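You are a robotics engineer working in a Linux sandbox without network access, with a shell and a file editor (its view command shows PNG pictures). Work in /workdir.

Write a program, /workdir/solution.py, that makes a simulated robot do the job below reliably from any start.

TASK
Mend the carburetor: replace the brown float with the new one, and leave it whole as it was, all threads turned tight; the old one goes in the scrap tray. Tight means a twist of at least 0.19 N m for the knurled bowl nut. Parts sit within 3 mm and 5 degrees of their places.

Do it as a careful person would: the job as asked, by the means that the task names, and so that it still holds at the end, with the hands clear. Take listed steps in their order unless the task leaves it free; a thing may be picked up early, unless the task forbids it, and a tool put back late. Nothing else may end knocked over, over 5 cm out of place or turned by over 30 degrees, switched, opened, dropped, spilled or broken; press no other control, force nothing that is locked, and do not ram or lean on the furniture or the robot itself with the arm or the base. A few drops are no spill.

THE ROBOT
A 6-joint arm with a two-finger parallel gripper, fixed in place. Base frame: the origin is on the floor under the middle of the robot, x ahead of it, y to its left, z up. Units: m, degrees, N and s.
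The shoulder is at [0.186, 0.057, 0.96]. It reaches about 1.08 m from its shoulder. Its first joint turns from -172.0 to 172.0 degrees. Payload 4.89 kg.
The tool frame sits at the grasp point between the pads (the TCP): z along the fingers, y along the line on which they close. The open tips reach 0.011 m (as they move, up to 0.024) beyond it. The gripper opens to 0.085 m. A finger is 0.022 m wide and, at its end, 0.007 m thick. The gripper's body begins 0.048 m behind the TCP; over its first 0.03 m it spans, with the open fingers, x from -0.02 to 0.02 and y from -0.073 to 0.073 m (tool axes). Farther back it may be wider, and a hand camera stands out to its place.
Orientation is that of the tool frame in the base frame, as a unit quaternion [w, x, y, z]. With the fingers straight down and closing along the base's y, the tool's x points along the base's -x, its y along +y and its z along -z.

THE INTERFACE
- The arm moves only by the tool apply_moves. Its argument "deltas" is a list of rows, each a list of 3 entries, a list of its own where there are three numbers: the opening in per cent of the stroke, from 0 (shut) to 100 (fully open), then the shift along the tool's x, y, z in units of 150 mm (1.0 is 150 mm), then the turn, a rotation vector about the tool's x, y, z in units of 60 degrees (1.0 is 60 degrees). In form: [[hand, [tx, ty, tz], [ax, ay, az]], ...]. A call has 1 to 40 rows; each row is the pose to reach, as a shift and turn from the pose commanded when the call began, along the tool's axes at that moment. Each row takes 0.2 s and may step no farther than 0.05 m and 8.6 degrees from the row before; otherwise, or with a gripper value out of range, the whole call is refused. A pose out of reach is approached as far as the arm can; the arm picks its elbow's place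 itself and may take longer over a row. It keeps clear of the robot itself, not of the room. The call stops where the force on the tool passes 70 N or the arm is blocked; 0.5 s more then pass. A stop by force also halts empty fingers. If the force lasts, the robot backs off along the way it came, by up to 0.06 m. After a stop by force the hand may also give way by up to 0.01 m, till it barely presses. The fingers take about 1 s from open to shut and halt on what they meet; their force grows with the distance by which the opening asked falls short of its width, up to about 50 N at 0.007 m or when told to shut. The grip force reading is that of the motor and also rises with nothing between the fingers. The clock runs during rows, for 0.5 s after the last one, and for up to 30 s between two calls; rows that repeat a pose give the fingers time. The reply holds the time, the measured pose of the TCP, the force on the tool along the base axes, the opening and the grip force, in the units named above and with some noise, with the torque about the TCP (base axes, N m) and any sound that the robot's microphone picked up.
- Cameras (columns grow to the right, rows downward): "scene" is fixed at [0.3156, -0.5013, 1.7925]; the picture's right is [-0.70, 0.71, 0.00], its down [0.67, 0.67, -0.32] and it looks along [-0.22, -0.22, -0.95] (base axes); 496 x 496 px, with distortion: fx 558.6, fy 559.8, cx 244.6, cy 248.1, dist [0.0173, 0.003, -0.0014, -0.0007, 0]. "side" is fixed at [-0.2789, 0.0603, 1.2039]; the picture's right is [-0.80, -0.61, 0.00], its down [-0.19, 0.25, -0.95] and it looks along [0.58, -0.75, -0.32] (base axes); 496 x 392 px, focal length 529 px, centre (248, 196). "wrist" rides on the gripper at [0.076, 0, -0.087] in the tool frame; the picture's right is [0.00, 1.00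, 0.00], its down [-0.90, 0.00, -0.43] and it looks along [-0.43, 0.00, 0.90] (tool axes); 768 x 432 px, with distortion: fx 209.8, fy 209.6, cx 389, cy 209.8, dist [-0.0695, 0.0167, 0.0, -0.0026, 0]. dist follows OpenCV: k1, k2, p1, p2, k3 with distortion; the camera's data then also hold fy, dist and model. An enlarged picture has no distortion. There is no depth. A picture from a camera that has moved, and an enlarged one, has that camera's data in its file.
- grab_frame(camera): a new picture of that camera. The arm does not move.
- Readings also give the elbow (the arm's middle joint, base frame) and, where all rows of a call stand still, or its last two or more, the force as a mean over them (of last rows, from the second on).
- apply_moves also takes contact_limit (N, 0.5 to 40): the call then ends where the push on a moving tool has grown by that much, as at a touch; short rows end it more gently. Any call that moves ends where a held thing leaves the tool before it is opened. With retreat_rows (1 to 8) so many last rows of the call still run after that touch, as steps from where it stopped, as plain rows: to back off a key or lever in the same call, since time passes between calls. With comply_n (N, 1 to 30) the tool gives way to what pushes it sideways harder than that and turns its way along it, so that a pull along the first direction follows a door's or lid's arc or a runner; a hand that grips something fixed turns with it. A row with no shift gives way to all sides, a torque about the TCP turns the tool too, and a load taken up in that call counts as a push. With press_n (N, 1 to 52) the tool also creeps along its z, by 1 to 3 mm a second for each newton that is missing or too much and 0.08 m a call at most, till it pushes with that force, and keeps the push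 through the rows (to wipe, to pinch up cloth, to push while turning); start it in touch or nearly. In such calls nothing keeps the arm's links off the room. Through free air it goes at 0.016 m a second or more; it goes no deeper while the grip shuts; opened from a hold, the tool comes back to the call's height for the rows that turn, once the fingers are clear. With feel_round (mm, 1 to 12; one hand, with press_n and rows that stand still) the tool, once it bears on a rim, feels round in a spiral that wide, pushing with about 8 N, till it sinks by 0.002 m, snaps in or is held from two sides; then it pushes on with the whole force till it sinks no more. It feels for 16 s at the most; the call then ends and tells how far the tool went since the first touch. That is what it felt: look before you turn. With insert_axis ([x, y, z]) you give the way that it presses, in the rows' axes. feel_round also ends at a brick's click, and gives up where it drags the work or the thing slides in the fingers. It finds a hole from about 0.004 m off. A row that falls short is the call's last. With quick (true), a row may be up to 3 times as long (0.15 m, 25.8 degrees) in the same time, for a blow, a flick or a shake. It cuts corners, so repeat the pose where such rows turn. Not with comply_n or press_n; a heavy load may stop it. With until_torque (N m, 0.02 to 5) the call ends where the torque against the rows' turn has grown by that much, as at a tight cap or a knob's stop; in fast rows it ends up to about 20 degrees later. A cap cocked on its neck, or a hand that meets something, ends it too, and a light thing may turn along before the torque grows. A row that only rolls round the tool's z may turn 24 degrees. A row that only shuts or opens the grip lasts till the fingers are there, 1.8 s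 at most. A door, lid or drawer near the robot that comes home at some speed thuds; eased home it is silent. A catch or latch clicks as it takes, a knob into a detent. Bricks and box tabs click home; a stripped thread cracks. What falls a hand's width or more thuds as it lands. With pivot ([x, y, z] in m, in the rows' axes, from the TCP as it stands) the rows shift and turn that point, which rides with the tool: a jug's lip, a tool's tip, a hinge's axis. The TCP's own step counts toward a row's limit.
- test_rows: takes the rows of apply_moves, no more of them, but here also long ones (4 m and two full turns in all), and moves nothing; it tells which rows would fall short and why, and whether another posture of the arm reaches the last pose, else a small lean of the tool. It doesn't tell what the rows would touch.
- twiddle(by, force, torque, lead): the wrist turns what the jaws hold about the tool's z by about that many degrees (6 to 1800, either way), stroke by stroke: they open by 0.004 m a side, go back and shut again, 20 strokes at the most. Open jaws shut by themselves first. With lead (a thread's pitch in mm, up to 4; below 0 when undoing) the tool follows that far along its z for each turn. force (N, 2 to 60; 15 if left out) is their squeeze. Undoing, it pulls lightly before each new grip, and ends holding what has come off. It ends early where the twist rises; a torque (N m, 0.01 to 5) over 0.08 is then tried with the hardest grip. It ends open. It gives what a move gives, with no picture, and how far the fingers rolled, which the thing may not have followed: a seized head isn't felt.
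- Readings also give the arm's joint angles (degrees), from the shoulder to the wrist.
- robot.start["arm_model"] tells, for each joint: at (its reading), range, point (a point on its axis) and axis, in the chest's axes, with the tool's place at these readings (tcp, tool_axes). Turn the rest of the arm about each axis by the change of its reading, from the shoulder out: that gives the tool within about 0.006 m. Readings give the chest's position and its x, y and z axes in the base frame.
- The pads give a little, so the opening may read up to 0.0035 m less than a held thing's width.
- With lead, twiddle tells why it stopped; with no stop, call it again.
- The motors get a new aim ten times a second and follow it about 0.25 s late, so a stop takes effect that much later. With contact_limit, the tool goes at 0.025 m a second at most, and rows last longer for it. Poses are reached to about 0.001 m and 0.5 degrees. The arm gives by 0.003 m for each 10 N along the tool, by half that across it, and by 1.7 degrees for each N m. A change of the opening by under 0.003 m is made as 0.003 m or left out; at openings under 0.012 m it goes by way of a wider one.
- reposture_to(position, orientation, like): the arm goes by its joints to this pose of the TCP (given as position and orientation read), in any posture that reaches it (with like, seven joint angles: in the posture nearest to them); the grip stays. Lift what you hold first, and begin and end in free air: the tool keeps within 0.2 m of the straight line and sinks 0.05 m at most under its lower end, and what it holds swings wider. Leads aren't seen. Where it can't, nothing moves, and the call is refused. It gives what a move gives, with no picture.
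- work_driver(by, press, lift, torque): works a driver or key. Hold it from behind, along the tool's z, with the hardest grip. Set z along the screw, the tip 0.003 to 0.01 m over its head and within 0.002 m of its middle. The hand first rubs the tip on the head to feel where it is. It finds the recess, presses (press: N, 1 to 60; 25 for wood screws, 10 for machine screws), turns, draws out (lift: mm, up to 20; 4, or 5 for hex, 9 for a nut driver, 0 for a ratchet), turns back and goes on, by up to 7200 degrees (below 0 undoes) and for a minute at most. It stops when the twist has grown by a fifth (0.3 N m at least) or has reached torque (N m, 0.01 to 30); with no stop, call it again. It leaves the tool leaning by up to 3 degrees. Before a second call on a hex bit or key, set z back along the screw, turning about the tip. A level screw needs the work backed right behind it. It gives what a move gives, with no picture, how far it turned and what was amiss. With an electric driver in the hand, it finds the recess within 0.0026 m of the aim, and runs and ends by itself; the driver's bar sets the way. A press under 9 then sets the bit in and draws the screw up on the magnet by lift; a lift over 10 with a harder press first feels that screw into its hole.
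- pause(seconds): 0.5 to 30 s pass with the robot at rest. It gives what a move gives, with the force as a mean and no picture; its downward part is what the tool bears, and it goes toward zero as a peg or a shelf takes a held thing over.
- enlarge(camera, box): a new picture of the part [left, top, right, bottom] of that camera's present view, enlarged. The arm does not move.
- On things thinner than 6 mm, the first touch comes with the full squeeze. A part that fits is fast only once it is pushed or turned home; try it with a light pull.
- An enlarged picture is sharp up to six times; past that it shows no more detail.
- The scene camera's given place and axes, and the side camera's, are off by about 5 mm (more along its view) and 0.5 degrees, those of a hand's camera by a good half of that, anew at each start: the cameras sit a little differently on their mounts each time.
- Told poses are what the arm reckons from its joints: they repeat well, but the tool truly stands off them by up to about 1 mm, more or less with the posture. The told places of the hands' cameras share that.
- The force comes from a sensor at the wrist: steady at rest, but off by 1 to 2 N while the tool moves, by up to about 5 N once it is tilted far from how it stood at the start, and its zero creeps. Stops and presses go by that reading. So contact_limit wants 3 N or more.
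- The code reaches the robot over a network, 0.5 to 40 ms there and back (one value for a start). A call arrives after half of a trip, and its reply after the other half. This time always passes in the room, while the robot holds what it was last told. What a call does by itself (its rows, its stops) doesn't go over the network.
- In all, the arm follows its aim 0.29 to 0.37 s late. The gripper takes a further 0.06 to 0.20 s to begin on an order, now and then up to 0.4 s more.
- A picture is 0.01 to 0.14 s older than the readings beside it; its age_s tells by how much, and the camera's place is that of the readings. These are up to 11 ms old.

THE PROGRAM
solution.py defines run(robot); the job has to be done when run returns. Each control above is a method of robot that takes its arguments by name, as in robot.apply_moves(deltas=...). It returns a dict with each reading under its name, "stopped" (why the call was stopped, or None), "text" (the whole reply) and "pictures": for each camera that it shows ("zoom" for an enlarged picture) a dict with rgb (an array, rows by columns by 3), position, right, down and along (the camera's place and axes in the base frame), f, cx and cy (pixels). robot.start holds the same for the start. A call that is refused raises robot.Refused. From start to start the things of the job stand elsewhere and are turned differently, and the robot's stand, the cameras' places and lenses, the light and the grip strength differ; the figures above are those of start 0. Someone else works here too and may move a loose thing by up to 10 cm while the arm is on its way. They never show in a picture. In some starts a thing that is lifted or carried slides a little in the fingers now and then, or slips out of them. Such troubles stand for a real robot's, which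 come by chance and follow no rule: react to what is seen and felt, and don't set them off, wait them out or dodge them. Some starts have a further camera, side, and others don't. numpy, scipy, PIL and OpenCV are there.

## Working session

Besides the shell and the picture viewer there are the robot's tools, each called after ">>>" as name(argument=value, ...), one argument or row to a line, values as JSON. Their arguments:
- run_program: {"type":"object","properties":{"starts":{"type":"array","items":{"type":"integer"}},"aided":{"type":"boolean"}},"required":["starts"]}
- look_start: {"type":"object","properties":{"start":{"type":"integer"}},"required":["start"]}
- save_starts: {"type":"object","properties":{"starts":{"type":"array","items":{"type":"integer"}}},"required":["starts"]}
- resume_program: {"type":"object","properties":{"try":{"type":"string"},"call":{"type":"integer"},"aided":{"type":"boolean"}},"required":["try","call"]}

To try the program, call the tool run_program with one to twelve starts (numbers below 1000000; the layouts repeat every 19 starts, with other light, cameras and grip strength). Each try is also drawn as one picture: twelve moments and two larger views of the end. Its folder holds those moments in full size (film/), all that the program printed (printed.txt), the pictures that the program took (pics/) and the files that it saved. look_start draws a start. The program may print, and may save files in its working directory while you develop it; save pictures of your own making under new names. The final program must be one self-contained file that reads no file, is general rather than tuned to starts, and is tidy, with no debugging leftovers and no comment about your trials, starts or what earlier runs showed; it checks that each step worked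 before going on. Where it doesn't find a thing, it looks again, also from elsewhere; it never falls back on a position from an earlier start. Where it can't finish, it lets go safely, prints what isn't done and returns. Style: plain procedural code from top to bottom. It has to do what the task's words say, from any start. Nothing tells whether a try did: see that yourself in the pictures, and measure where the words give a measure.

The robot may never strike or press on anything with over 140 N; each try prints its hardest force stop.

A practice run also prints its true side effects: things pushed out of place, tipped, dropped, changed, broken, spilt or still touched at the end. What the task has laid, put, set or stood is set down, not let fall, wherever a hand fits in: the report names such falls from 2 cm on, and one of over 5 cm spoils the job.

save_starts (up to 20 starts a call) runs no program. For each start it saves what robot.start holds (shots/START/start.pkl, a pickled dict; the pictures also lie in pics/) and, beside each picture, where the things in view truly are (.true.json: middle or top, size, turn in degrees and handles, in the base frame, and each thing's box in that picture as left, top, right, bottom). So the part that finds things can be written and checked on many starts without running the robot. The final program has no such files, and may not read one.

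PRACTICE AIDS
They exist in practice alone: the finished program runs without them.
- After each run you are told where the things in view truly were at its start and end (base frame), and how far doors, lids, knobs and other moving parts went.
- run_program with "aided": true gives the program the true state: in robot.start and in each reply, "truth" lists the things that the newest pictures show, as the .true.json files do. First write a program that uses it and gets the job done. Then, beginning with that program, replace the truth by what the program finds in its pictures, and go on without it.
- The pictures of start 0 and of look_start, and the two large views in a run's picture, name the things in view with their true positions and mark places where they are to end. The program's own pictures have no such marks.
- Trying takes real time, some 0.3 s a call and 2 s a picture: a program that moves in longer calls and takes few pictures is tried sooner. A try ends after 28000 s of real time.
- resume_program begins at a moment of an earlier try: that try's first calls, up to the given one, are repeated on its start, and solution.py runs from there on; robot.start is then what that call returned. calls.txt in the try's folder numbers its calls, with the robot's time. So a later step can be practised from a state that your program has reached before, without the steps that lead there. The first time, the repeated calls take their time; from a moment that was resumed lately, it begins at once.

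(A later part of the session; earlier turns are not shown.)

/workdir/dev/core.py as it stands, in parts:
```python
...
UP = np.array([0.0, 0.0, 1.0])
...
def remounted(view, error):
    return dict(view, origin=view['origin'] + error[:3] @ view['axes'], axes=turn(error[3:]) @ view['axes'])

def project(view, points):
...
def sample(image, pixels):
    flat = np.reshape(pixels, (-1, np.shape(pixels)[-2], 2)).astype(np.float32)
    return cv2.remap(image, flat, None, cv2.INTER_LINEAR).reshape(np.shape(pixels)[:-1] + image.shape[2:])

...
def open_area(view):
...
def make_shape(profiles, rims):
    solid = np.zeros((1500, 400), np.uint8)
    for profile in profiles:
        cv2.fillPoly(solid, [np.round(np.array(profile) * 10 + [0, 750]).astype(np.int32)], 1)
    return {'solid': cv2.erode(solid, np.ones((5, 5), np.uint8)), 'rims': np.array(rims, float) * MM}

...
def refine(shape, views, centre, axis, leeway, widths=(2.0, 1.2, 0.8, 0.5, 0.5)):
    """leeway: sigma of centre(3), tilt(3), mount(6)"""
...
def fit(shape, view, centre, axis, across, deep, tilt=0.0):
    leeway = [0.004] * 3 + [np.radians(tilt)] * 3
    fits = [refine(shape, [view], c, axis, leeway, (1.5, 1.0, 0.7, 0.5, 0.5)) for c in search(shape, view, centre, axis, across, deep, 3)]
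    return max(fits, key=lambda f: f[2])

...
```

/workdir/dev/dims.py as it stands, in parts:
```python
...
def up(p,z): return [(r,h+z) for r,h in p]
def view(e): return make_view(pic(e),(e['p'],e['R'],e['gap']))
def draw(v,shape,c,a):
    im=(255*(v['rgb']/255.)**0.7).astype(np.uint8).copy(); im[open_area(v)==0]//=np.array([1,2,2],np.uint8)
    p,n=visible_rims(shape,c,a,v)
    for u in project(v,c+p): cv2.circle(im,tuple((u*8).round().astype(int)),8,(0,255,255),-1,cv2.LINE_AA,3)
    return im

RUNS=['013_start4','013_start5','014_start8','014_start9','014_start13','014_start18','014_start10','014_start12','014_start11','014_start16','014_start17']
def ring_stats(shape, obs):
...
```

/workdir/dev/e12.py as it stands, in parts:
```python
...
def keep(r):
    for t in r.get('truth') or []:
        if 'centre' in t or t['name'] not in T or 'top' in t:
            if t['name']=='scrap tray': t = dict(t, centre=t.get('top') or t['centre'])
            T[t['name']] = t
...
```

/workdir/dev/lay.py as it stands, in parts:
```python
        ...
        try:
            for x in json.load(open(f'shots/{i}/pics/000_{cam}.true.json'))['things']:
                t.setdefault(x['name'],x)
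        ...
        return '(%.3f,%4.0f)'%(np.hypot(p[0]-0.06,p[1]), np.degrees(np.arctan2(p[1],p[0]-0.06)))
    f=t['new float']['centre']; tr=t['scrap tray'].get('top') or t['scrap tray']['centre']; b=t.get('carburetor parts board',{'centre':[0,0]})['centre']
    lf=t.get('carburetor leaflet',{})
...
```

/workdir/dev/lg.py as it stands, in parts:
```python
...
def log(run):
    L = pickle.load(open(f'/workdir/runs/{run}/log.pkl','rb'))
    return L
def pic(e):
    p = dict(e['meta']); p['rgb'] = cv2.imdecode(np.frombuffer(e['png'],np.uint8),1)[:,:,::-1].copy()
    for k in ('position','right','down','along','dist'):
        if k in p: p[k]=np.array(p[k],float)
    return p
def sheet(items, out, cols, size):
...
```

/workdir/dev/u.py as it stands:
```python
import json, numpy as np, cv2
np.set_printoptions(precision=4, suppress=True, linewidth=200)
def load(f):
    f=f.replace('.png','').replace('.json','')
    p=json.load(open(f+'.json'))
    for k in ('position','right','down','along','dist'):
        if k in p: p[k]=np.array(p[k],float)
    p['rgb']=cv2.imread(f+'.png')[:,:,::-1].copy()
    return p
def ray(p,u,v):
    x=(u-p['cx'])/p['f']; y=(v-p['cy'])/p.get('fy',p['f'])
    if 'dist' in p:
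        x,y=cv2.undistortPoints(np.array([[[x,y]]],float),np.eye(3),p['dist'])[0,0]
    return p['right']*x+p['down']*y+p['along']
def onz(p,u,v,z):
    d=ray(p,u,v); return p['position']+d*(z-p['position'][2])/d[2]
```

```bash
cd /workdir; cat > dev/dims2.py <<'EOF'
from dims import *
NUT=[(3,0),(7.2,0),(7.2,5.5),(12.3,6),(12.3,14.3),(11.8,15),(3.25,15)]
WASH=[(3.5,0),(9,0),(9,3),(3.5,3)]
BOWL=[(24,0),(26.5,0),(26.5,1.5),(25.4,3.2),(25.4,28.3),(22.5,32),(6,32),(5,36),(3.5,36),(3.5,30),(24,28)]
FLOAT=[(7,0),(18,0),(20,2),(20,10),(20,18),(18,20),(7.6,20),(7,19.2)]
def sh(p,h,rims): return make_shape([up(p,-h/2)],up(rims,-h/2))
SH={'knurled bowl nut':sh(NUT,15,NUT[1:2]+NUT[3:]),'red sealing washer':sh(WASH,3,WASH),'float bowl':sh(BOWL,36,BOWL[2:9]),'new float':sh(FLOAT,20,FLOAT),'brown float':sh(FLOAT,20,FLOAT)}
if __name__=='__main__':
  cal=pickle.load(open('/tmp/cal.pkl','rb'))
  items=[]
  for name,shape in SH.items():
    obs=[]; res={}
    for run in RUNS:
        L=log(run); C,err=cal[run]
        for i,e in enumerate(L):
            w=e['tag'].split(' ',1)
            if len(w)<2 or w[1]!=name or w[0] not in('over','carry','low','left','down'): continue
            t={t['name']:t for t in e['truth']}.get(name)
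            if not t: continue
            T=np.array(t['centre']); v=remounted(view(e),err)
            held=w[0] in('carry','low')
            c,a,q,_=fit(shape,v,T+np.random.randn(3)*0.001,UP,0.004,0.006,5)
            kind='held' if held else 'bench' if T[2]<0.8 else 'stud'
            res.setdefault(kind,[]).append(np.r_[e['R'].T@(c-T)*1000,np.degrees(e['R'].T@a)[:2],q,(e['R'].T@(c-e['p']))[1]*1000])
            if kind!='stud': obs.append((v,c,a))
            if run=='014_start9' and i in (17,21,25,29,33,37,43,47,50,53,56,74): items.append((draw(v,shape,c,a),e['tag']+' %.2f'%q))
    print(name)
    for k,r in res.items():
        r=np.array(r); print('  ',k,len(r),'med',np.median(r,0).round(2),'sd',r.std(0).round(2),'qmin',r[:,5].min().round(2))
    ring_stats(shape,obs)
  sheet(items,'/tmp/m1.png',3,660)
EOF
time python dev/dims2.py
```

```text
knurled bowl nut
   stud 22 med [-0.16 -0.12 -0.41  0.79  0.16  0.91 -0.13] sd [0.36 0.52 0.24 0.26 0.27 0.05 0.6 ] qmin 0.83
   held 45 med [-0.24  0.05  0.09  0.71  0.01  0.96  0.11] sd [0.54 0.49 0.37 0.46 0.36 0.06 0.3 ] qmin 0.79
   bench 23 med [ 0.13 -0.16 -0.91  0.44 -0.1   0.86  0.06] sd [0.49 0.34 0.33 0.4  0.27 0.05 0.41] qmin 0.83
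  rim [12.3 -1.5] -> [12.35 -1.33] n 1778 hit 1.00 mean off -0.01
  rim [12.3  6.8] -> [12.31  6.8 ] n 3266 hit 0.91 mean off 0.01
  rim [11.8  7.5] -> [11.79  7.56] n 3329 hit 0.85 mean off -0.00
  rim [3.25 7.5 ] -> [3.25 7.31] n 2244 hit 0.88 mean off -0.01
red sealing washer
   stud 28 med [-0.2  -0.04 -0.45 -2.74  0.43  0.73 -0.15] sd [0.47 0.49 0.5  1.58 0.85 0.08 0.42] qmin 0.59
   held 46 med [-1.25 -0.21  1.5  -0.63 -0.13  0.86  0.09] sd [0.62 0.52 0.82 0.85 0.45 0.03 0.28] qmin 0.8
   bench 25 med [-0.74  0.    0.72  1.58  0.23  0.93  0.11] sd [0.64 0.4  0.62 0.56 0.29 0.05 0.56] qmin 0.82
  rim [ 3.5 -1.5] -> [ 3.38 -1.07] n 1154 hit 0.95 mean off 0.07
  rim [ 9.  -1.5] -> [ 9.01 -1.45] n 1574 hit 0.99 mean off -0.01
  rim [9.  1.5] -> [9.03 1.44] n 2968 hit 0.80 mean off 0.02
  rim [3.5 1.5] -> [3.4  1.27] n 2414 hit 0.80 mean off -0.09
float bowl
   stud 29 med [-0.03 -0.05 -0.07  0.09 -0.07  0.73 -0.18] sd [0.37 0.57 0.24 0.25 0.14 0.04 0.42] qmin 0.67
   held 50 med [-0.15  0.03  0.05  0.15  0.05  0.75  0.11] sd [0.37 0.53 0.4  0.2  0.13 0.01 0.28] qmin 0.72
   bench 31 med [ 0.01  0.07 -0.08  0.08  0.03  0.74  0.02] sd [0.49 0.47 0.15 0.18 0.17 0.01 0.48] qmin 0.71
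  rim [ 26.5 -16.5] -> [ 26.59 -15.87] n 3846 hit 0.97 mean off -0.01
  rim [ 25.4 -14.8] -> [ 25.43 -14.67] n 3272 hit 0.98 mean off 0.00
  rim [25.4 10.3] -> [25.41 10.3 ] n 5236 hit 0.88 mean off 0.01
  rim [22.5 14. ] -> [22.5  13.94] n 6334 hit 0.94 mean off -0.01
  rim [ 6. 14.] -> [ 6.46 13.8 ] n 2269 hit 0.81 mean off 0.52
  rim [ 5. 18.] -> [ 5.43 18.26] n 3159 hit 0.56 mean off 0.34
  rim [ 3.5 18. ] -> [ 3.51 18.41] n 2754 hit 1.00 mean off 0.02
new float
   bench 23 med [ 0.14 -0.06 -0.67 -0.1   0.    0.61  0.02] sd [0.45 0.52 0.25 0.17 0.25 0.18 9.13] qmin 0.0
   held 21 med [ 0.31 -0.06 -0.76 -0.32  0.01  0.66  0.05] sd [0.4  0.5  0.31 0.15 0.17 0.02 0.27] qmin 0.61
   stud 10 med [ 0.54 -0.23 -1.23 -0.53 -0.1   0.62 -0.05] sd [0.28 0.57 0.27 0.18 0.19 0.03 0.24] qmin 0.53
  rim [  7. -10.] -> [ 6.98 -9.7 ] n 255 hit 0.89 mean off 0.11
  rim [20. -8.] -> [19.98 -8.07] n 1617 hit 0.97 mean off -0.00
  rim [20.  0.] -> [20.32  0.19] n 1496 hit 0.54 mean off 0.25
  rim [20.  8.] -> [20.01  7.93] n 3085 hit 0.90 mean off -0.00
  rim [18. 10.] -> [18.01 10.05] n 3052 hit 0.73 mean off 0.02
  rim [ 7.6 10. ] -> [ 7.45 10.14] n 1978 hit 0.53 mean off -0.15
  rim [7.  9.2] -> [6.61 8.9 ] n 1935 hit 0.97 mean off -0.38
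brown float
   stud 22 med [ 0.3  -0.19 -0.7  -0.38 -0.05  0.73 -0.13] sd [0.26 0.49 0.22 0.21 0.23 0.11 0.81] qmin 0.59
   held 33 med [ 0.11 -0.06 -0.53 -0.18 -0.1   0.77  0.1 ] sd [0.42 0.58 0.4  0.3  0.57 0.03 0.27] qmin 0.71
   bench 11 med [ 0.05  0.08 -0.47  0.03  0.1   0.69  0.07] sd [0.28 0.62 0.2  0.15 0.23 0.02 0.45] qmin 0.65
  rim [  7. -10.] -> [ 6.74 -9.24] n 268 hit 0.70 mean off 0.12
  rim [20. -8.] -> [19.99 -8.05] n 1601 hit 0.96 mean off 0.00
  rim [20.  0.] -> [19.7  -0.94] n 1429 hit 0.47 mean off 0.03
  rim [20.  8.] -> [20.02  7.91] n 2834 hit 0.86 mean off 0.01
  rim [18. 10.] -> [18.01 10.03] n 2908 hit 0.92 mean off 0.02
  rim [ 7.6 10. ] -> [ 7.48 10.17] n 2024 hit 0.81 mean off -0.10
  rim [7.  9.2] -> [6.66 8.9 ] n 1980 hit 0.92 mean off -0.34
real	1m8.335s
user	1m7.184s
sys	0m1.956s
```

View /tmp/m1.png

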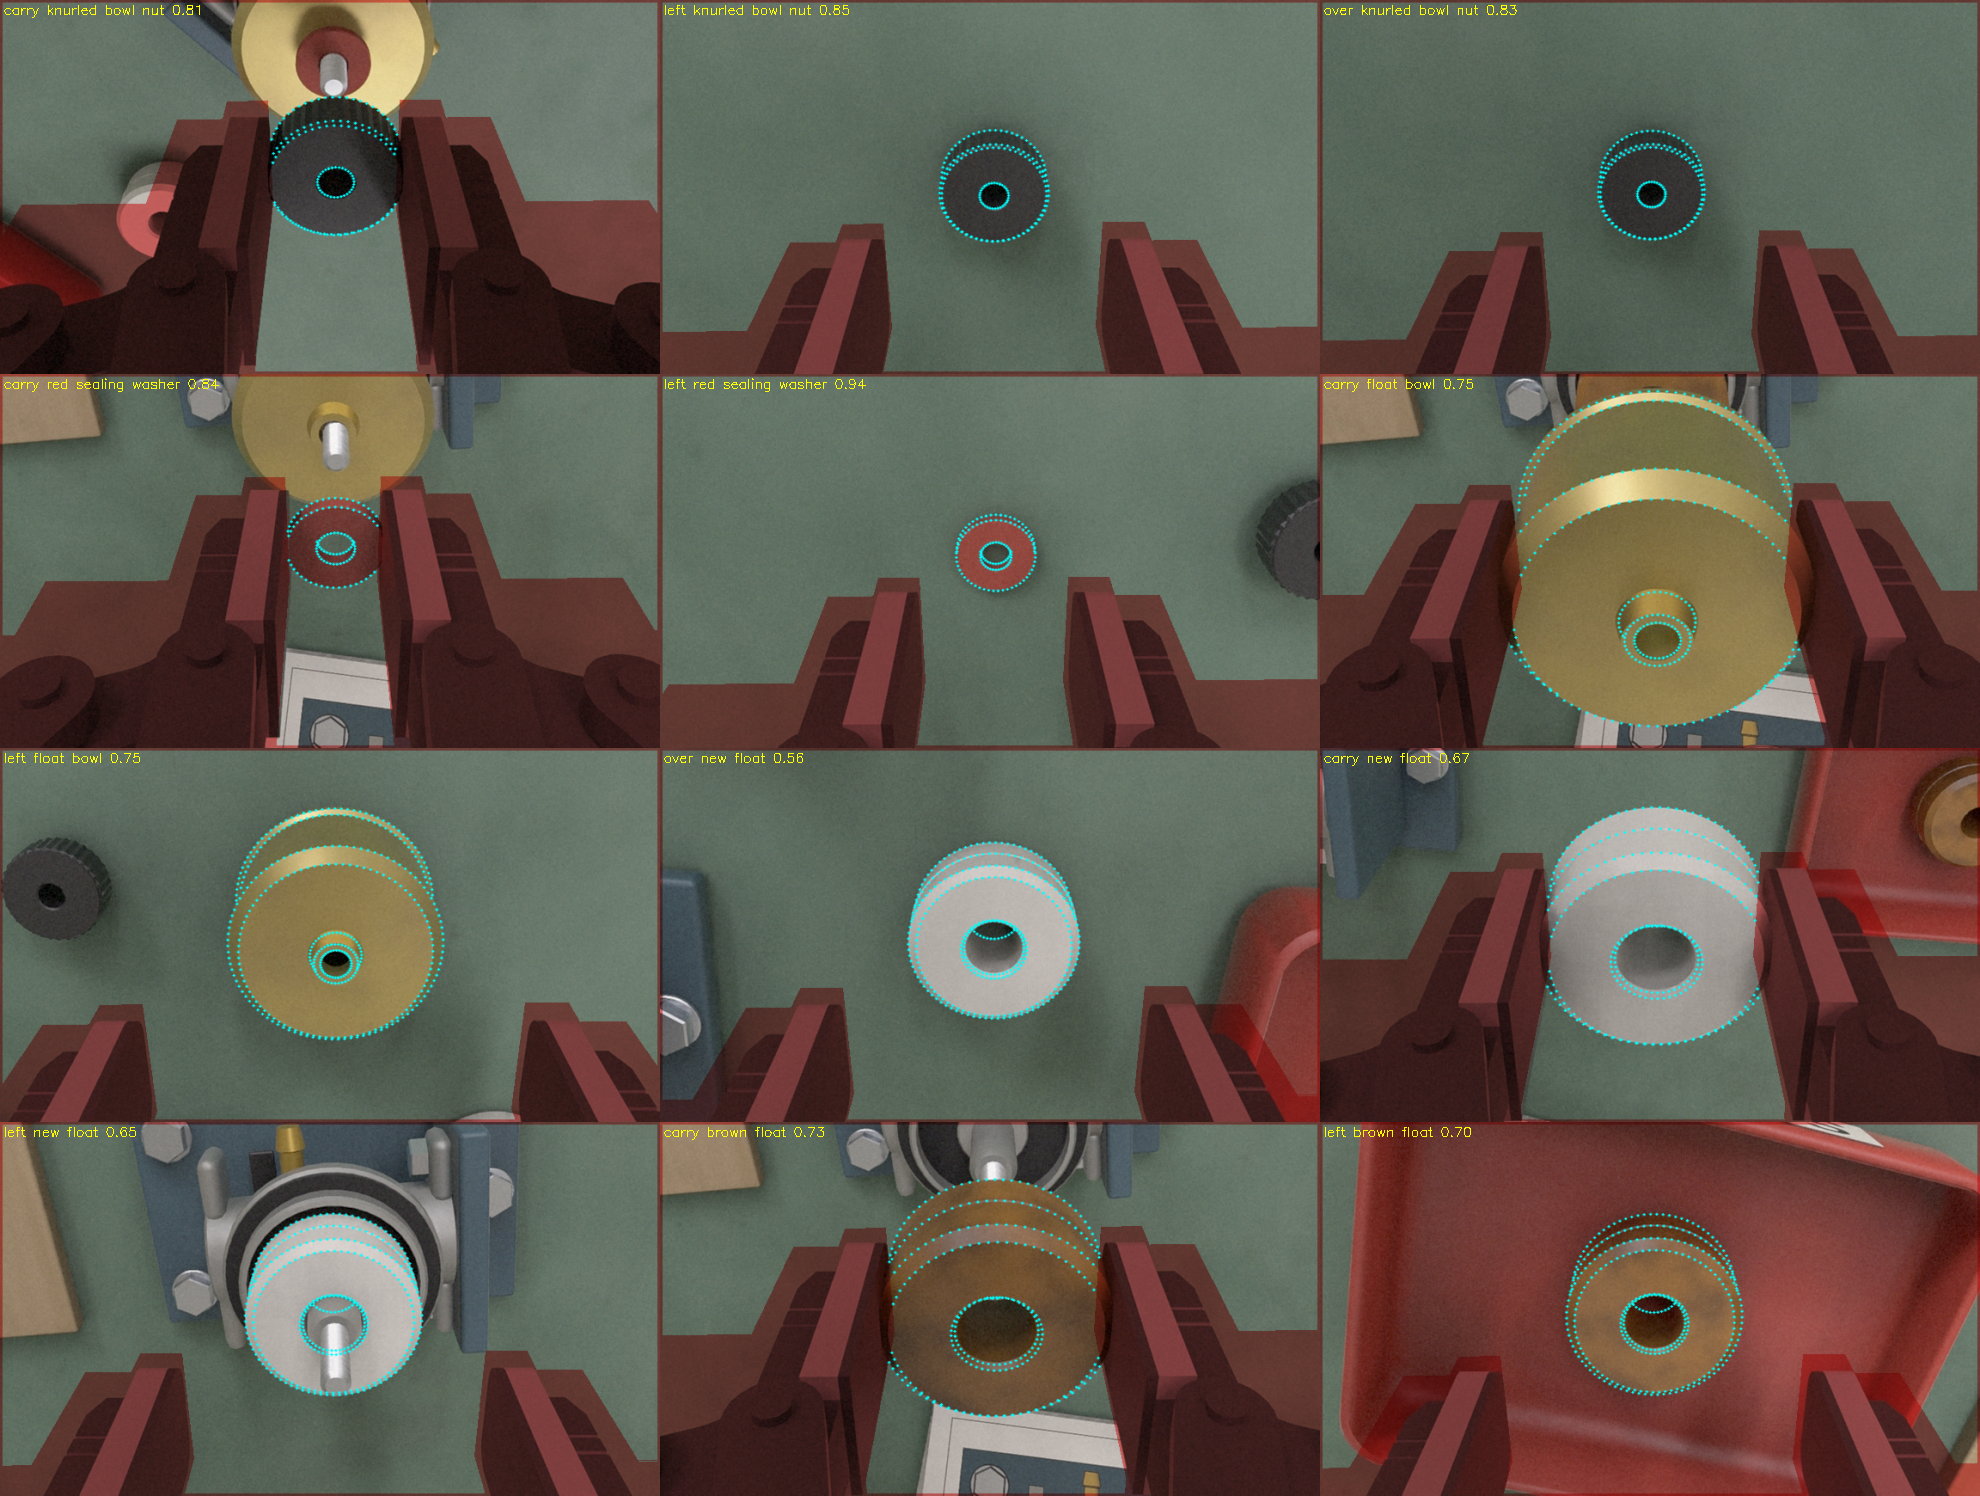

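```bash
cd /workdir; cat > dev/dims3.py <<'EOF'
from dims import *
NUT=[(3,0),(7.2,0),(7.2,5.5),(12.3,6),(12.3,14.3),(11.8,15),(3.25,15),(3.25,14.8)]
WASH=[(3.5,0),(9,0),(9,3),(3.5,3)]
BOWL=[(24,0),(26.5,0),(26.5,1.8),(25.4,3.3),(25.4,28.3),(22.5,32),(6.5,32),(5.4,36),(3.5,36),(3.5,30),(24,28)]
FLOAT=[(6.6,0),(18,0),(20,2),(20,18),(18,20),(7.5,20),(6.6,19)]
def sh(p,h,rims): return make_shape([up(p,-h/2)],up(rims,-h/2))
Hh={'knurled bowl nut':15,'red sealing washer':3,'float bowl':36,'new float':20,'brown float':20}
SEAT={'knurled bowl nut':39,'red sealing washer':36,'float bowl':0,'new float':4,'brown float':4}
SH={'knurled bowl nut':sh(NUT,15,NUT[3:6]+NUT[7:]),'red sealing washer':sh(WASH,3,WASH),'float bowl':sh(BOWL,36,BOWL[2:9]),'new float':sh(FLOAT,20,FLOAT),'brown float':sh(FLOAT,20,FLOAT)}
if __name__=='__main__':
  cal=pickle.load(open('/tmp/cal.pkl','rb'))
  items=[]
  for name,shape in SH.items():
    obs=[]; obs2=[]
    for run in RUNS:
        L=log(run); C,err=cal[run]
        for i,e in enumerate(L):
            w=e['tag'].split(' ',1)
            if len(w)<2 or w[1]!=name or w[0] not in('over','left','down','gripped'): continue
            t={t['name']:t for t in e['truth']}.get(name)
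            if not t or t['tilt']>1: continue
            T=np.array(t['centre']); v=remounted(view(e),err)
            if T[2]<0.8: T[2]=0.74+Hh[name]/2000+0.004*(name=='brown float')
            else: T[2]=0.808+(SEAT[name]+Hh[name]/2)/1000
            if abs(T[2]-t['centre'][2])>0.0007: continue
            c,a,q,_=fit(shape,v,T,UP,0.002,0.001,0)
            d=c-v['origin']; c=v['origin']+d*(T[2]-v['origin'][2])/d[2]
            c,a,q,_=refine(shape,[v],c,UP,[0.002,0.002],(0.7,0.5,0.5))
            if q>0.5: (obs if T[2]<0.8 else obs2).append((v,c,a))
            if name.startswith('red') and run in('014_start9','013_start4') and w[0] in('gripped','down') and T[2]<0.8: 
                u=project(v,c).astype(int); items.append((v['rgb'][u[1]-90:u[1]+90,u[0]-100:u[0]+100]*2,'')); items.append((draw(v,shape,c,a)[u[1]-90:u[1]+90,u[0]-100:u[0]+100],e['tag']+' %.2f'%q))
    print(name,len(obs),len(obs2))
    ring_stats(shape,obs); print('   stud'); ring_stats(shape,obs2)
  sheet(items,'/tmp/m1.png',4,490)
EOF
time python dev/dims3.py
```

```text
knurled bowl nut 29 33
  rim [12.3 -1.5] -> [12.38 -1.24] n 827 hit 1.00 mean off 0.01
  rim [12.3  6.8] -> [12.39  6.8 ] n 1626 hit 0.91 mean off 0.08
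  rim [11.8  7.5] -> [11.92  7.54] n 1612 hit 0.73 mean off 0.11
  rim [3.25 7.3 ] -> [3.25 7.25] n 957 hit 0.98 mean off -0.01
   stud
  rim [12.3 -1.5] -> [12.35 -1.26] n 925 hit 1.00 mean off -0.02
  rim [12.3  6.8] -> [12.34  6.77] n 1784 hit 0.91 mean off 0.04
  rim [11.8  7.5] -> [11.88  7.47] n 1781 hit 0.78 mean off 0.06
  rim [3.25 7.3 ] -> [3.27 7.24] n 1089 hit 0.95 mean off 0.01
red sealing washer 32 39
  rim [ 3.5 -1.5] -> [ 3.39 -1.12] n 527 hit 0.88 mean off 0.05
  rim [ 9.  -1.5] -> [ 8.97 -1.18] n 805 hit 0.98 mean off -0.12
  rim [9.  1.5] -> [9.05 1.33] n 1533 hit 0.91 mean off 0.04
  rim [3.5 1.5] -> [3.36 1.32] n 1088 hit 0.99 mean off -0.13
   stud
  rim [ 3.5 -1.5] -> [ 3.4  -1.23] n 639 hit 0.48 mean off 0.01
  rim [ 9.  -1.5] -> [ 9.04 -1.3 ] n 950 hit 0.96 mean off -0.02
  rim [9.  1.5] -> [9.01 1.28] n 1822 hit 0.69 mean off -0.02
  rim [3.5 1.5] -> [3.43 1.7 ] n 1326 hit 0.45 mean off -0.08
float bowl 41 40
  rim [ 26.5 -16.2] -> [ 26.58 -15.91] n 1626 hit 1.00 mean off 0.05
  rim [ 25.4 -14.7] -> [ 25.41 -14.58] n 1396 hit 0.99 mean off -0.01
  rim [25.4 10.3] -> [25.42 10.27] n 3331 hit 0.83 mean off 0.02
  rim [22.5 14. ] -> [22.52 13.98] n 3343 hit 0.93 mean off 0.02
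  rim [ 6.5 14. ] -> [ 6.52 13.91] n 1215 hit 0.94 mean off 0.04
  rim [ 5.4 18. ] -> [ 5.47 18.32] n 1640 hit 0.61 mean off -0.01
  rim [ 3.5 18. ] -> [ 3.48 18.44] n 1394 hit 1.00 mean off 0.00
   stud
  rim [ 26.5 -16.2] -> [ 26.57 -16.24] n 1525 hit 0.98 mean off 0.07
  rim [ 25.4 -14.7] -> [ 25.4  -14.54] n 1308 hit 0.99 mean off -0.02
  rim [25.4 10.3] -> [25.41 10.34] n 3156 hit 0.91 mean off 0.01
  rim [22.5 14. ] -> [22.51 13.99] n 3225 hit 0.84 mean off 0.01
  rim [ 6.5 14. ] -> [ 6.51 13.92] n 1178 hit 0.94 mean off 0.03
  rim [ 5.4 18. ] -> [ 5.43 18.26] n 1600 hit 0.60 mean off -0.03
  rim [ 3.5 18. ] -> [ 3.53 18.34] n 1360 hit 0.55 mean off -0.02
new float 33 9
  rim [  6.6 -10. ] -> [  7.21 -10.31] n 170 hit 0.87 mean off 0.39
  rim [20. -8.] -> [20.11 -8.08] n 1253 hit 0.98 mean off 0.13
  rim [20.  8.] -> [20.11  8.02] n 2507 hit 0.98 mean off 0.10
  rim [18. 10.] -> [18.09 10.16] n 2431 hit 0.70 mean off 0.10
  rim [ 7.5 10. ] -> [ 7.47 10.31] n 1518 hit 0.51 mean off -0.03
  rim [6.6 9. ] -> [6.63 9.04] n 1419 hit 1.00 mean off 0.03
   stud
  rim [  6.6 -10. ] -> [ 6.56 -8.95] n 109 hit 0.10 mean off 0.38
  rim [20. -8.] -> [20.23 -7.85] n 343 hit 0.99 mean off 0.19
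  rim [20.  8.] -> [20.11  8.14] n 756 hit 0.86 mean off 0.12
  rim [18. 10.] -> [18.05 10.22] n 702 hit 0.43 mean off 0.03
  rim [ 7.5 10. ] -> [ 7.56 10.18] n 414 hit 0.88 mean off 0.06
  rim [6.6 9. ] -> [6.82 8.57] n 387 hit 0.38 mean off 0.26
brown float 11 33
  rim [  6.6 -10. ] -> [ 6.93 -9.6 ] n 136 hit 0.81 mean off 0.42
  rim [20. -8.] -> [20.05 -8.04] n 419 hit 0.93 mean off 0.05
  rim [20.  8.] -> [20.08  7.91] n 924 hit 0.80 mean off 0.08
  rim [18. 10.] -> [18.06 10.13] n 858 hit 0.90 mean off 0.07
  rim [ 7.5 10. ] -> [ 7.41 10.54] n 506 hit 0.80 mean off -0.06
  rim [6.6 9. ] -> [6.65 8.92] n 473 hit 1.00 mean off 0.04
   stud
  rim [  6.6 -10. ] -> [  7.29 -10.59] n 181 hit 0.36 mean off 0.31
  rim [20. -8.] -> [20.18 -7.87] n 1248 hit 0.99 mean off 0.13
  rim [20.  8.] -> [20.05  8.02] n 2491 hit 0.84 mean off 0.05
  rim [18. 10.] -> [18.03 10.15] n 2409 hit 0.81 mean off 0.04
  rim [ 7.5 10. ] -> [ 7.56 10.27] n 1518 hit 0.74 mean off 0.04
  rim [6.6 9. ] -> [6.65 9.01] n 1419 hit 0.43 mean off 0.05
real	0m46.052s
user	0m44.712s
sys	0m1.499s
```

View /tmp/m1.png

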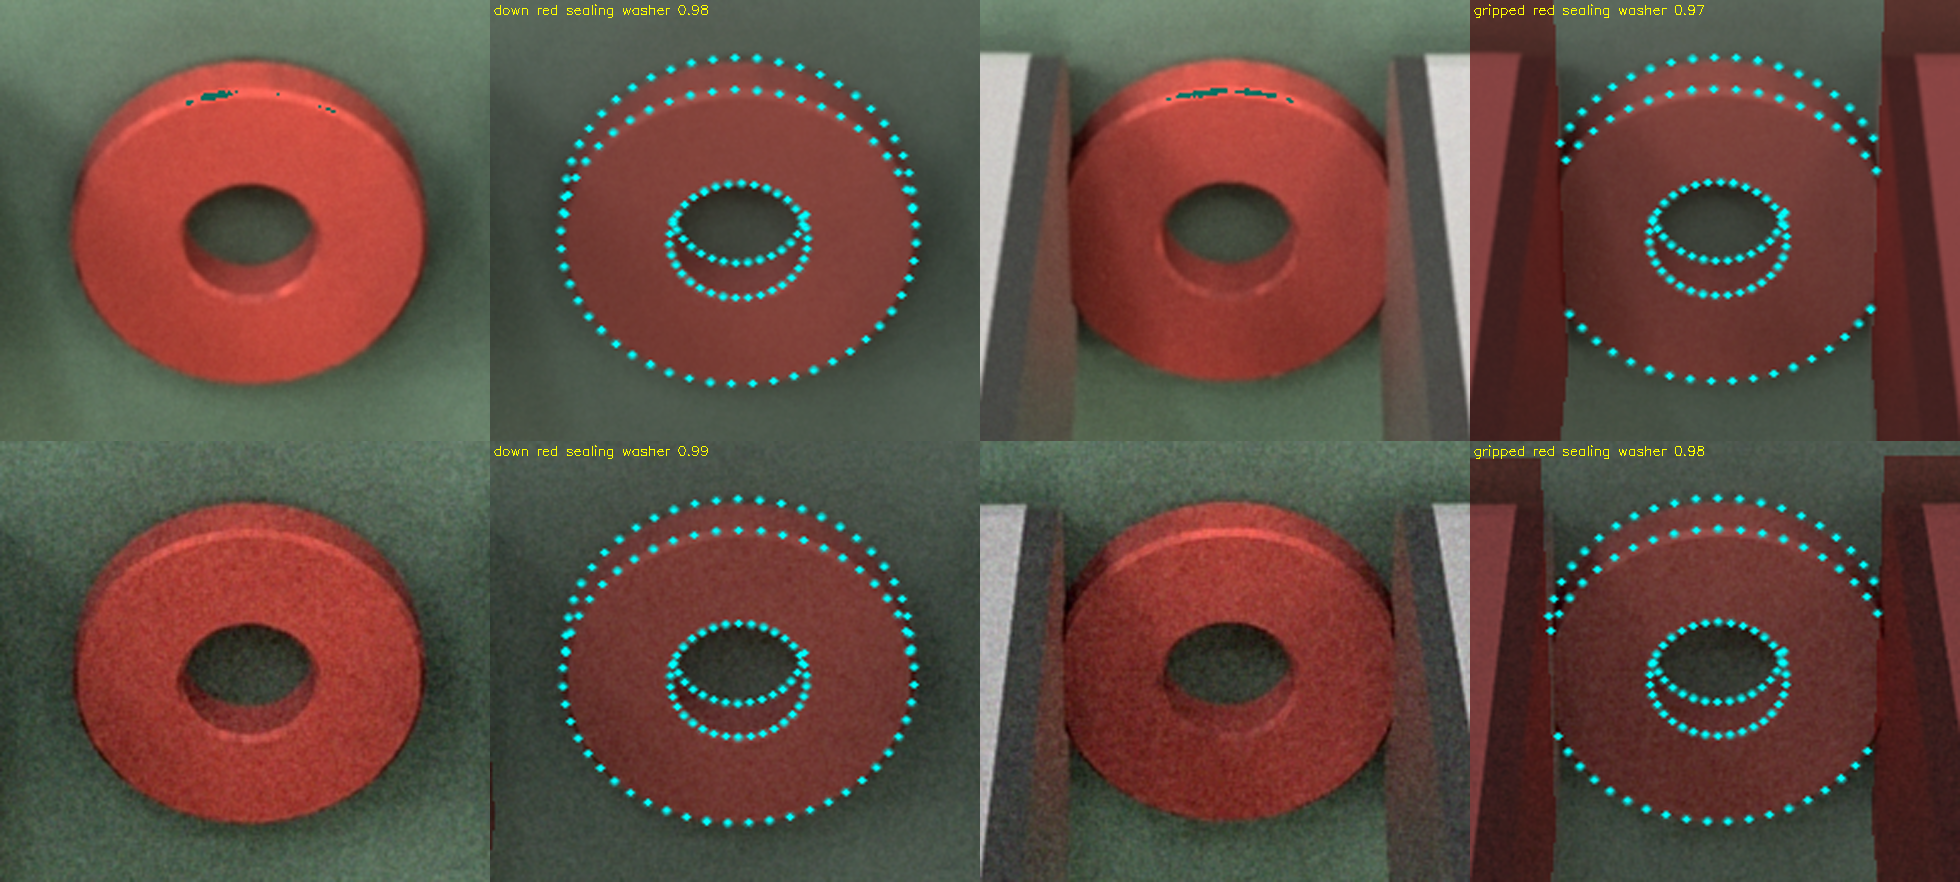

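```bash
cd /workdir; cat > dev/cols.py <<'EOF'
from dims import *
import glob, json
from u import load
def feats(rgb):
    l=np.log(cv2.GaussianBlur(rgb.astype(np.float32),(0,0),0.8)+4)
    return np.dstack([l[...,0]-l[...,1],l[...,2]-l[...,1],l.mean(2)])
def bench(f):
    g=(f[...,0]<-0.12)&(f[...,1]<-0.02)
    return np.median(f[g],0), g.mean()
acc={}
def add(k,f,ref,v,P):
    px=project(v,np.array(P)); ok=sample(open_area(v),px)>0
    if ok.any(): acc.setdefault(k,[]).append(sample(f,px)[ok]-ref)
def ringp(c,r,dz): a=np.linspace(0,6.28,12); return np.array(c)+np.c_[r*np.cos(a),r*np.sin(a),dz+0*a]
raw=[]
for i in range(19):
    for cam in ('scene','wrist'):
        p=load(f'shots/{i}/pics/000_{cam}'); f=feats(p['rgb']); ref,fr=bench(f); raw.append(np.r_[ref,fr])
print(np.array(raw).min(0),np.array(raw).max(0))
cal=pickle.load(open('/tmp/cal.pkl','rb'))
import matplotlib; matplotlib.use('Agg'); import matplotlib.pyplot as plt
for run in RUNS:
    L=log(run); C,err=cal[run]
    ref0=bench(feats(pic(L[3])['rgb']))[0]
    for e in L:
        if e['cam']!='wrist' or not e['truth']: continue
        if e['tag'].split()[0] not in ('over','left','high','around','carry','survey'): continue
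        v=remounted(view(e),err); f=feats(v['rgb']); ref,fr=bench(f)
        if fr<0.05: continue
        g=(f[...,0]-ref[0]<0.15)&(f[...,1]-ref[1]<0.15)&(open_area(v)>0)
        acc.setdefault('bench',[]).append(f[g][::3001]-ref)
        acc.setdefault('refdrift',[]).append((ref-ref0)[None])
        for t in e['truth']:
            n=t['name']
            if n not in e['tag'] and n not in('scrap tray','carburetor parts board'): continue
            if n=='new float' or n=='brown float': add(n,f,ref,v,ringp(t['centre'],0.013,0.01))
            if n=='float bowl': add(n,f,ref,v,ringp(t['centre'],0.017,0.014)); 
            if n=='knurled bowl nut': add(n,f,ref,v,ringp(t['centre'],0.008,0.0075))
            if n=='red sealing washer': add(n,f,ref,v,ringp(t['centre'],0.0065,0.0015))
            if n=='scrap tray' and 'top' in t and e['tag'] in('around','survey'): add(n,f,ref,v,ringp(t['top'],0.03,0.0))
            if n=='carburetor parts board' and e['tag'] in('survey',): add(n,f,ref,v,ringp(t['centre'],0.035,-0.004))
fig,ax=plt.subplots(1,2,figsize=(18,9))
for k,d in acc.items():
    d=np.vstack(d); print(k,len(d),np.percentile(d,[2,50,98],axis=0).T.round(2).tolist())
    if k!='refdrift': ax[0].plot(d[:,0],d[:,1],'.',ms=2,label=k); ax[1].plot(d[:,0],d[:,2],'.',ms=2)
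ax[0].legend(markerscale=6); ax[0].grid(); ax[1].grid(); plt.tight_layout(); plt.savefig('/tmp/m1.png',dpi=90)
EOF
time python dev/cols.py
```

```text
[-0.286  -0.2478  4.2142  0.1703] [-0.1388 -0.0963  4.8708  0.6543]Traceback (most recent call last):
  File "/workdir/dev/cols.py", line 21, in <module>
    import matplotlib; matplotlib.use('Agg'); import matplotlib.pyplot as plt
    ^^^^^^^^^^^^^^^^^
ModuleNotFoundError: No module named 'matplotlib'

real	0m2.086s
user	0m2.100s
sys	0m0.153s
```

```bash
cd /workdir; python - <<'EOF'
s=open('dev/cols.py').read()
s=s.replace("np.dstack([l[...,0]-l[...,1],l[...,2]-l[...,1],l.mean(2)])","np.dstack([l[...,1]-(l[...,0]+l[...,2])/2,l[...,0]-l[...,2],l.mean(2)])")
s=s.replace("g=(f[...,0]<-0.12)&(f[...,1]<-0.02)","g=(f[...,0]>0.11)&(abs(f[...,1]+0.05)<0.35)")
s=s.replace("import matplotlib; matplotlib.use('Agg'); import matplotlib.pyplot as plt\n","")
s=s.replace("g=(f[...,0]-ref[0]<0.15)&(f[...,1]-ref[1]<0.15)","g=(f[...,0]>0.08)&(abs(f[...,1]-ref[1])<0.3)")
s=s.replace("f=feats(v['rgb']); ref,fr=bench(f)\n        if","f=feats(v['rgb']); ref,fr=bench(f)\n        if")
s=s[:s.index("fig,ax")]
s+='''
im=np.full((800,1600,3),255,np.uint8)
cols=[(0,160,0),(0,0,0),(0,0,255),(0,200,255),(200,0,200),(255,0,0),(0,80,140),(150,150,0),(120,120,120),(255,150,150)]
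for j,(k,d) in enumerate(acc.items()):
    d=np.vstack(d); print(k,len(d),np.percentile(d,[2,50,98],axis=0).T.round(2).tolist())
    if k=='refdrift': continue
    cv2.putText(im,k,(5,20+18*j),0,0.55,cols[j],1)
    for g,w,l in d[::max(1,len(d)//600)]:
        cv2.circle(im,(int(250+w*350),int(200-g*600)),1,cols[j],-1); cv2.circle(im,(int(1050+w*350),int(300-l*300)),1,cols[j],-1)
for w in np.arange(-0.5,1.6,0.25):
    for o in (250,1050): cv2.line(im,(int(o+w*350),0),(int(o+w*350),800),(220,220,220)); cv2.putText(im,str(w),(int(o+w*350),790),0,0.4,(0,0,0))
for g in np.arange(-1,0.3,0.1): cv2.putText(im,'%.1f'%g,(200,int(200-g*600)),0,0.4,(0,0,0))
for g in np.arange(-1.5,1,0.25): cv2.putText(im,'%.2f'%g,(900,int(300-g*300)),0,0.4,(0,0,0))
cv2.imwrite('/tmp/m1.png',im)
'''
open('dev/cols.py','w').write(s)
EOF
time python dev/cols.py
```

```text
[ 0.1641 -0.1897  4.2352  0.1809] [0.2192 0.0726 4.8646 0.6649]
bench 19977 [[-0.06, -0.0, 0.02], [-0.03, -0.0, 0.09], [-0.46, 0.0, 0.2]]
refdrift 386 [[-0.02, 0.0, 0.01], [-0.0, 0.01, 0.03], [-0.43, -0.11, 0.11]]
scrap tray 361 [[-0.68, -0.63, -0.52], [0.8, 1.16, 1.31], [-0.67, -0.4, -0.05]]
carburetor parts board 128 [[-0.14, -0.12, -0.11], [0.52, 0.55, 0.58], [-0.04, 0.07, 0.19]]
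knurled bowl nut 816 [[-0.23, -0.19, -0.15], [0.05, 0.1, 0.18], [-1.31, -0.85, -0.63]]
red sealing washer 924 [[-0.6, -0.56, -0.18], [0.07, 1.04, 1.18], [-1.13, -0.31, 0.53]]
float bowl 1056 [[0.01, 0.04, 0.07], [0.77, 0.84, 0.9], [-0.14, 0.1, 0.26]]
brown float 516 [[-0.18, -0.13, -0.07], [0.07, 0.92, 1.11], [-0.59, -0.29, 0.51]]
new float 648 [[-0.19, -0.18, -0.17], [0.01, 0.11, 0.14], [0.32, 0.68, 0.93]]
real	0m16.674s
user	0m16.552s
sys	0m0.296s
```

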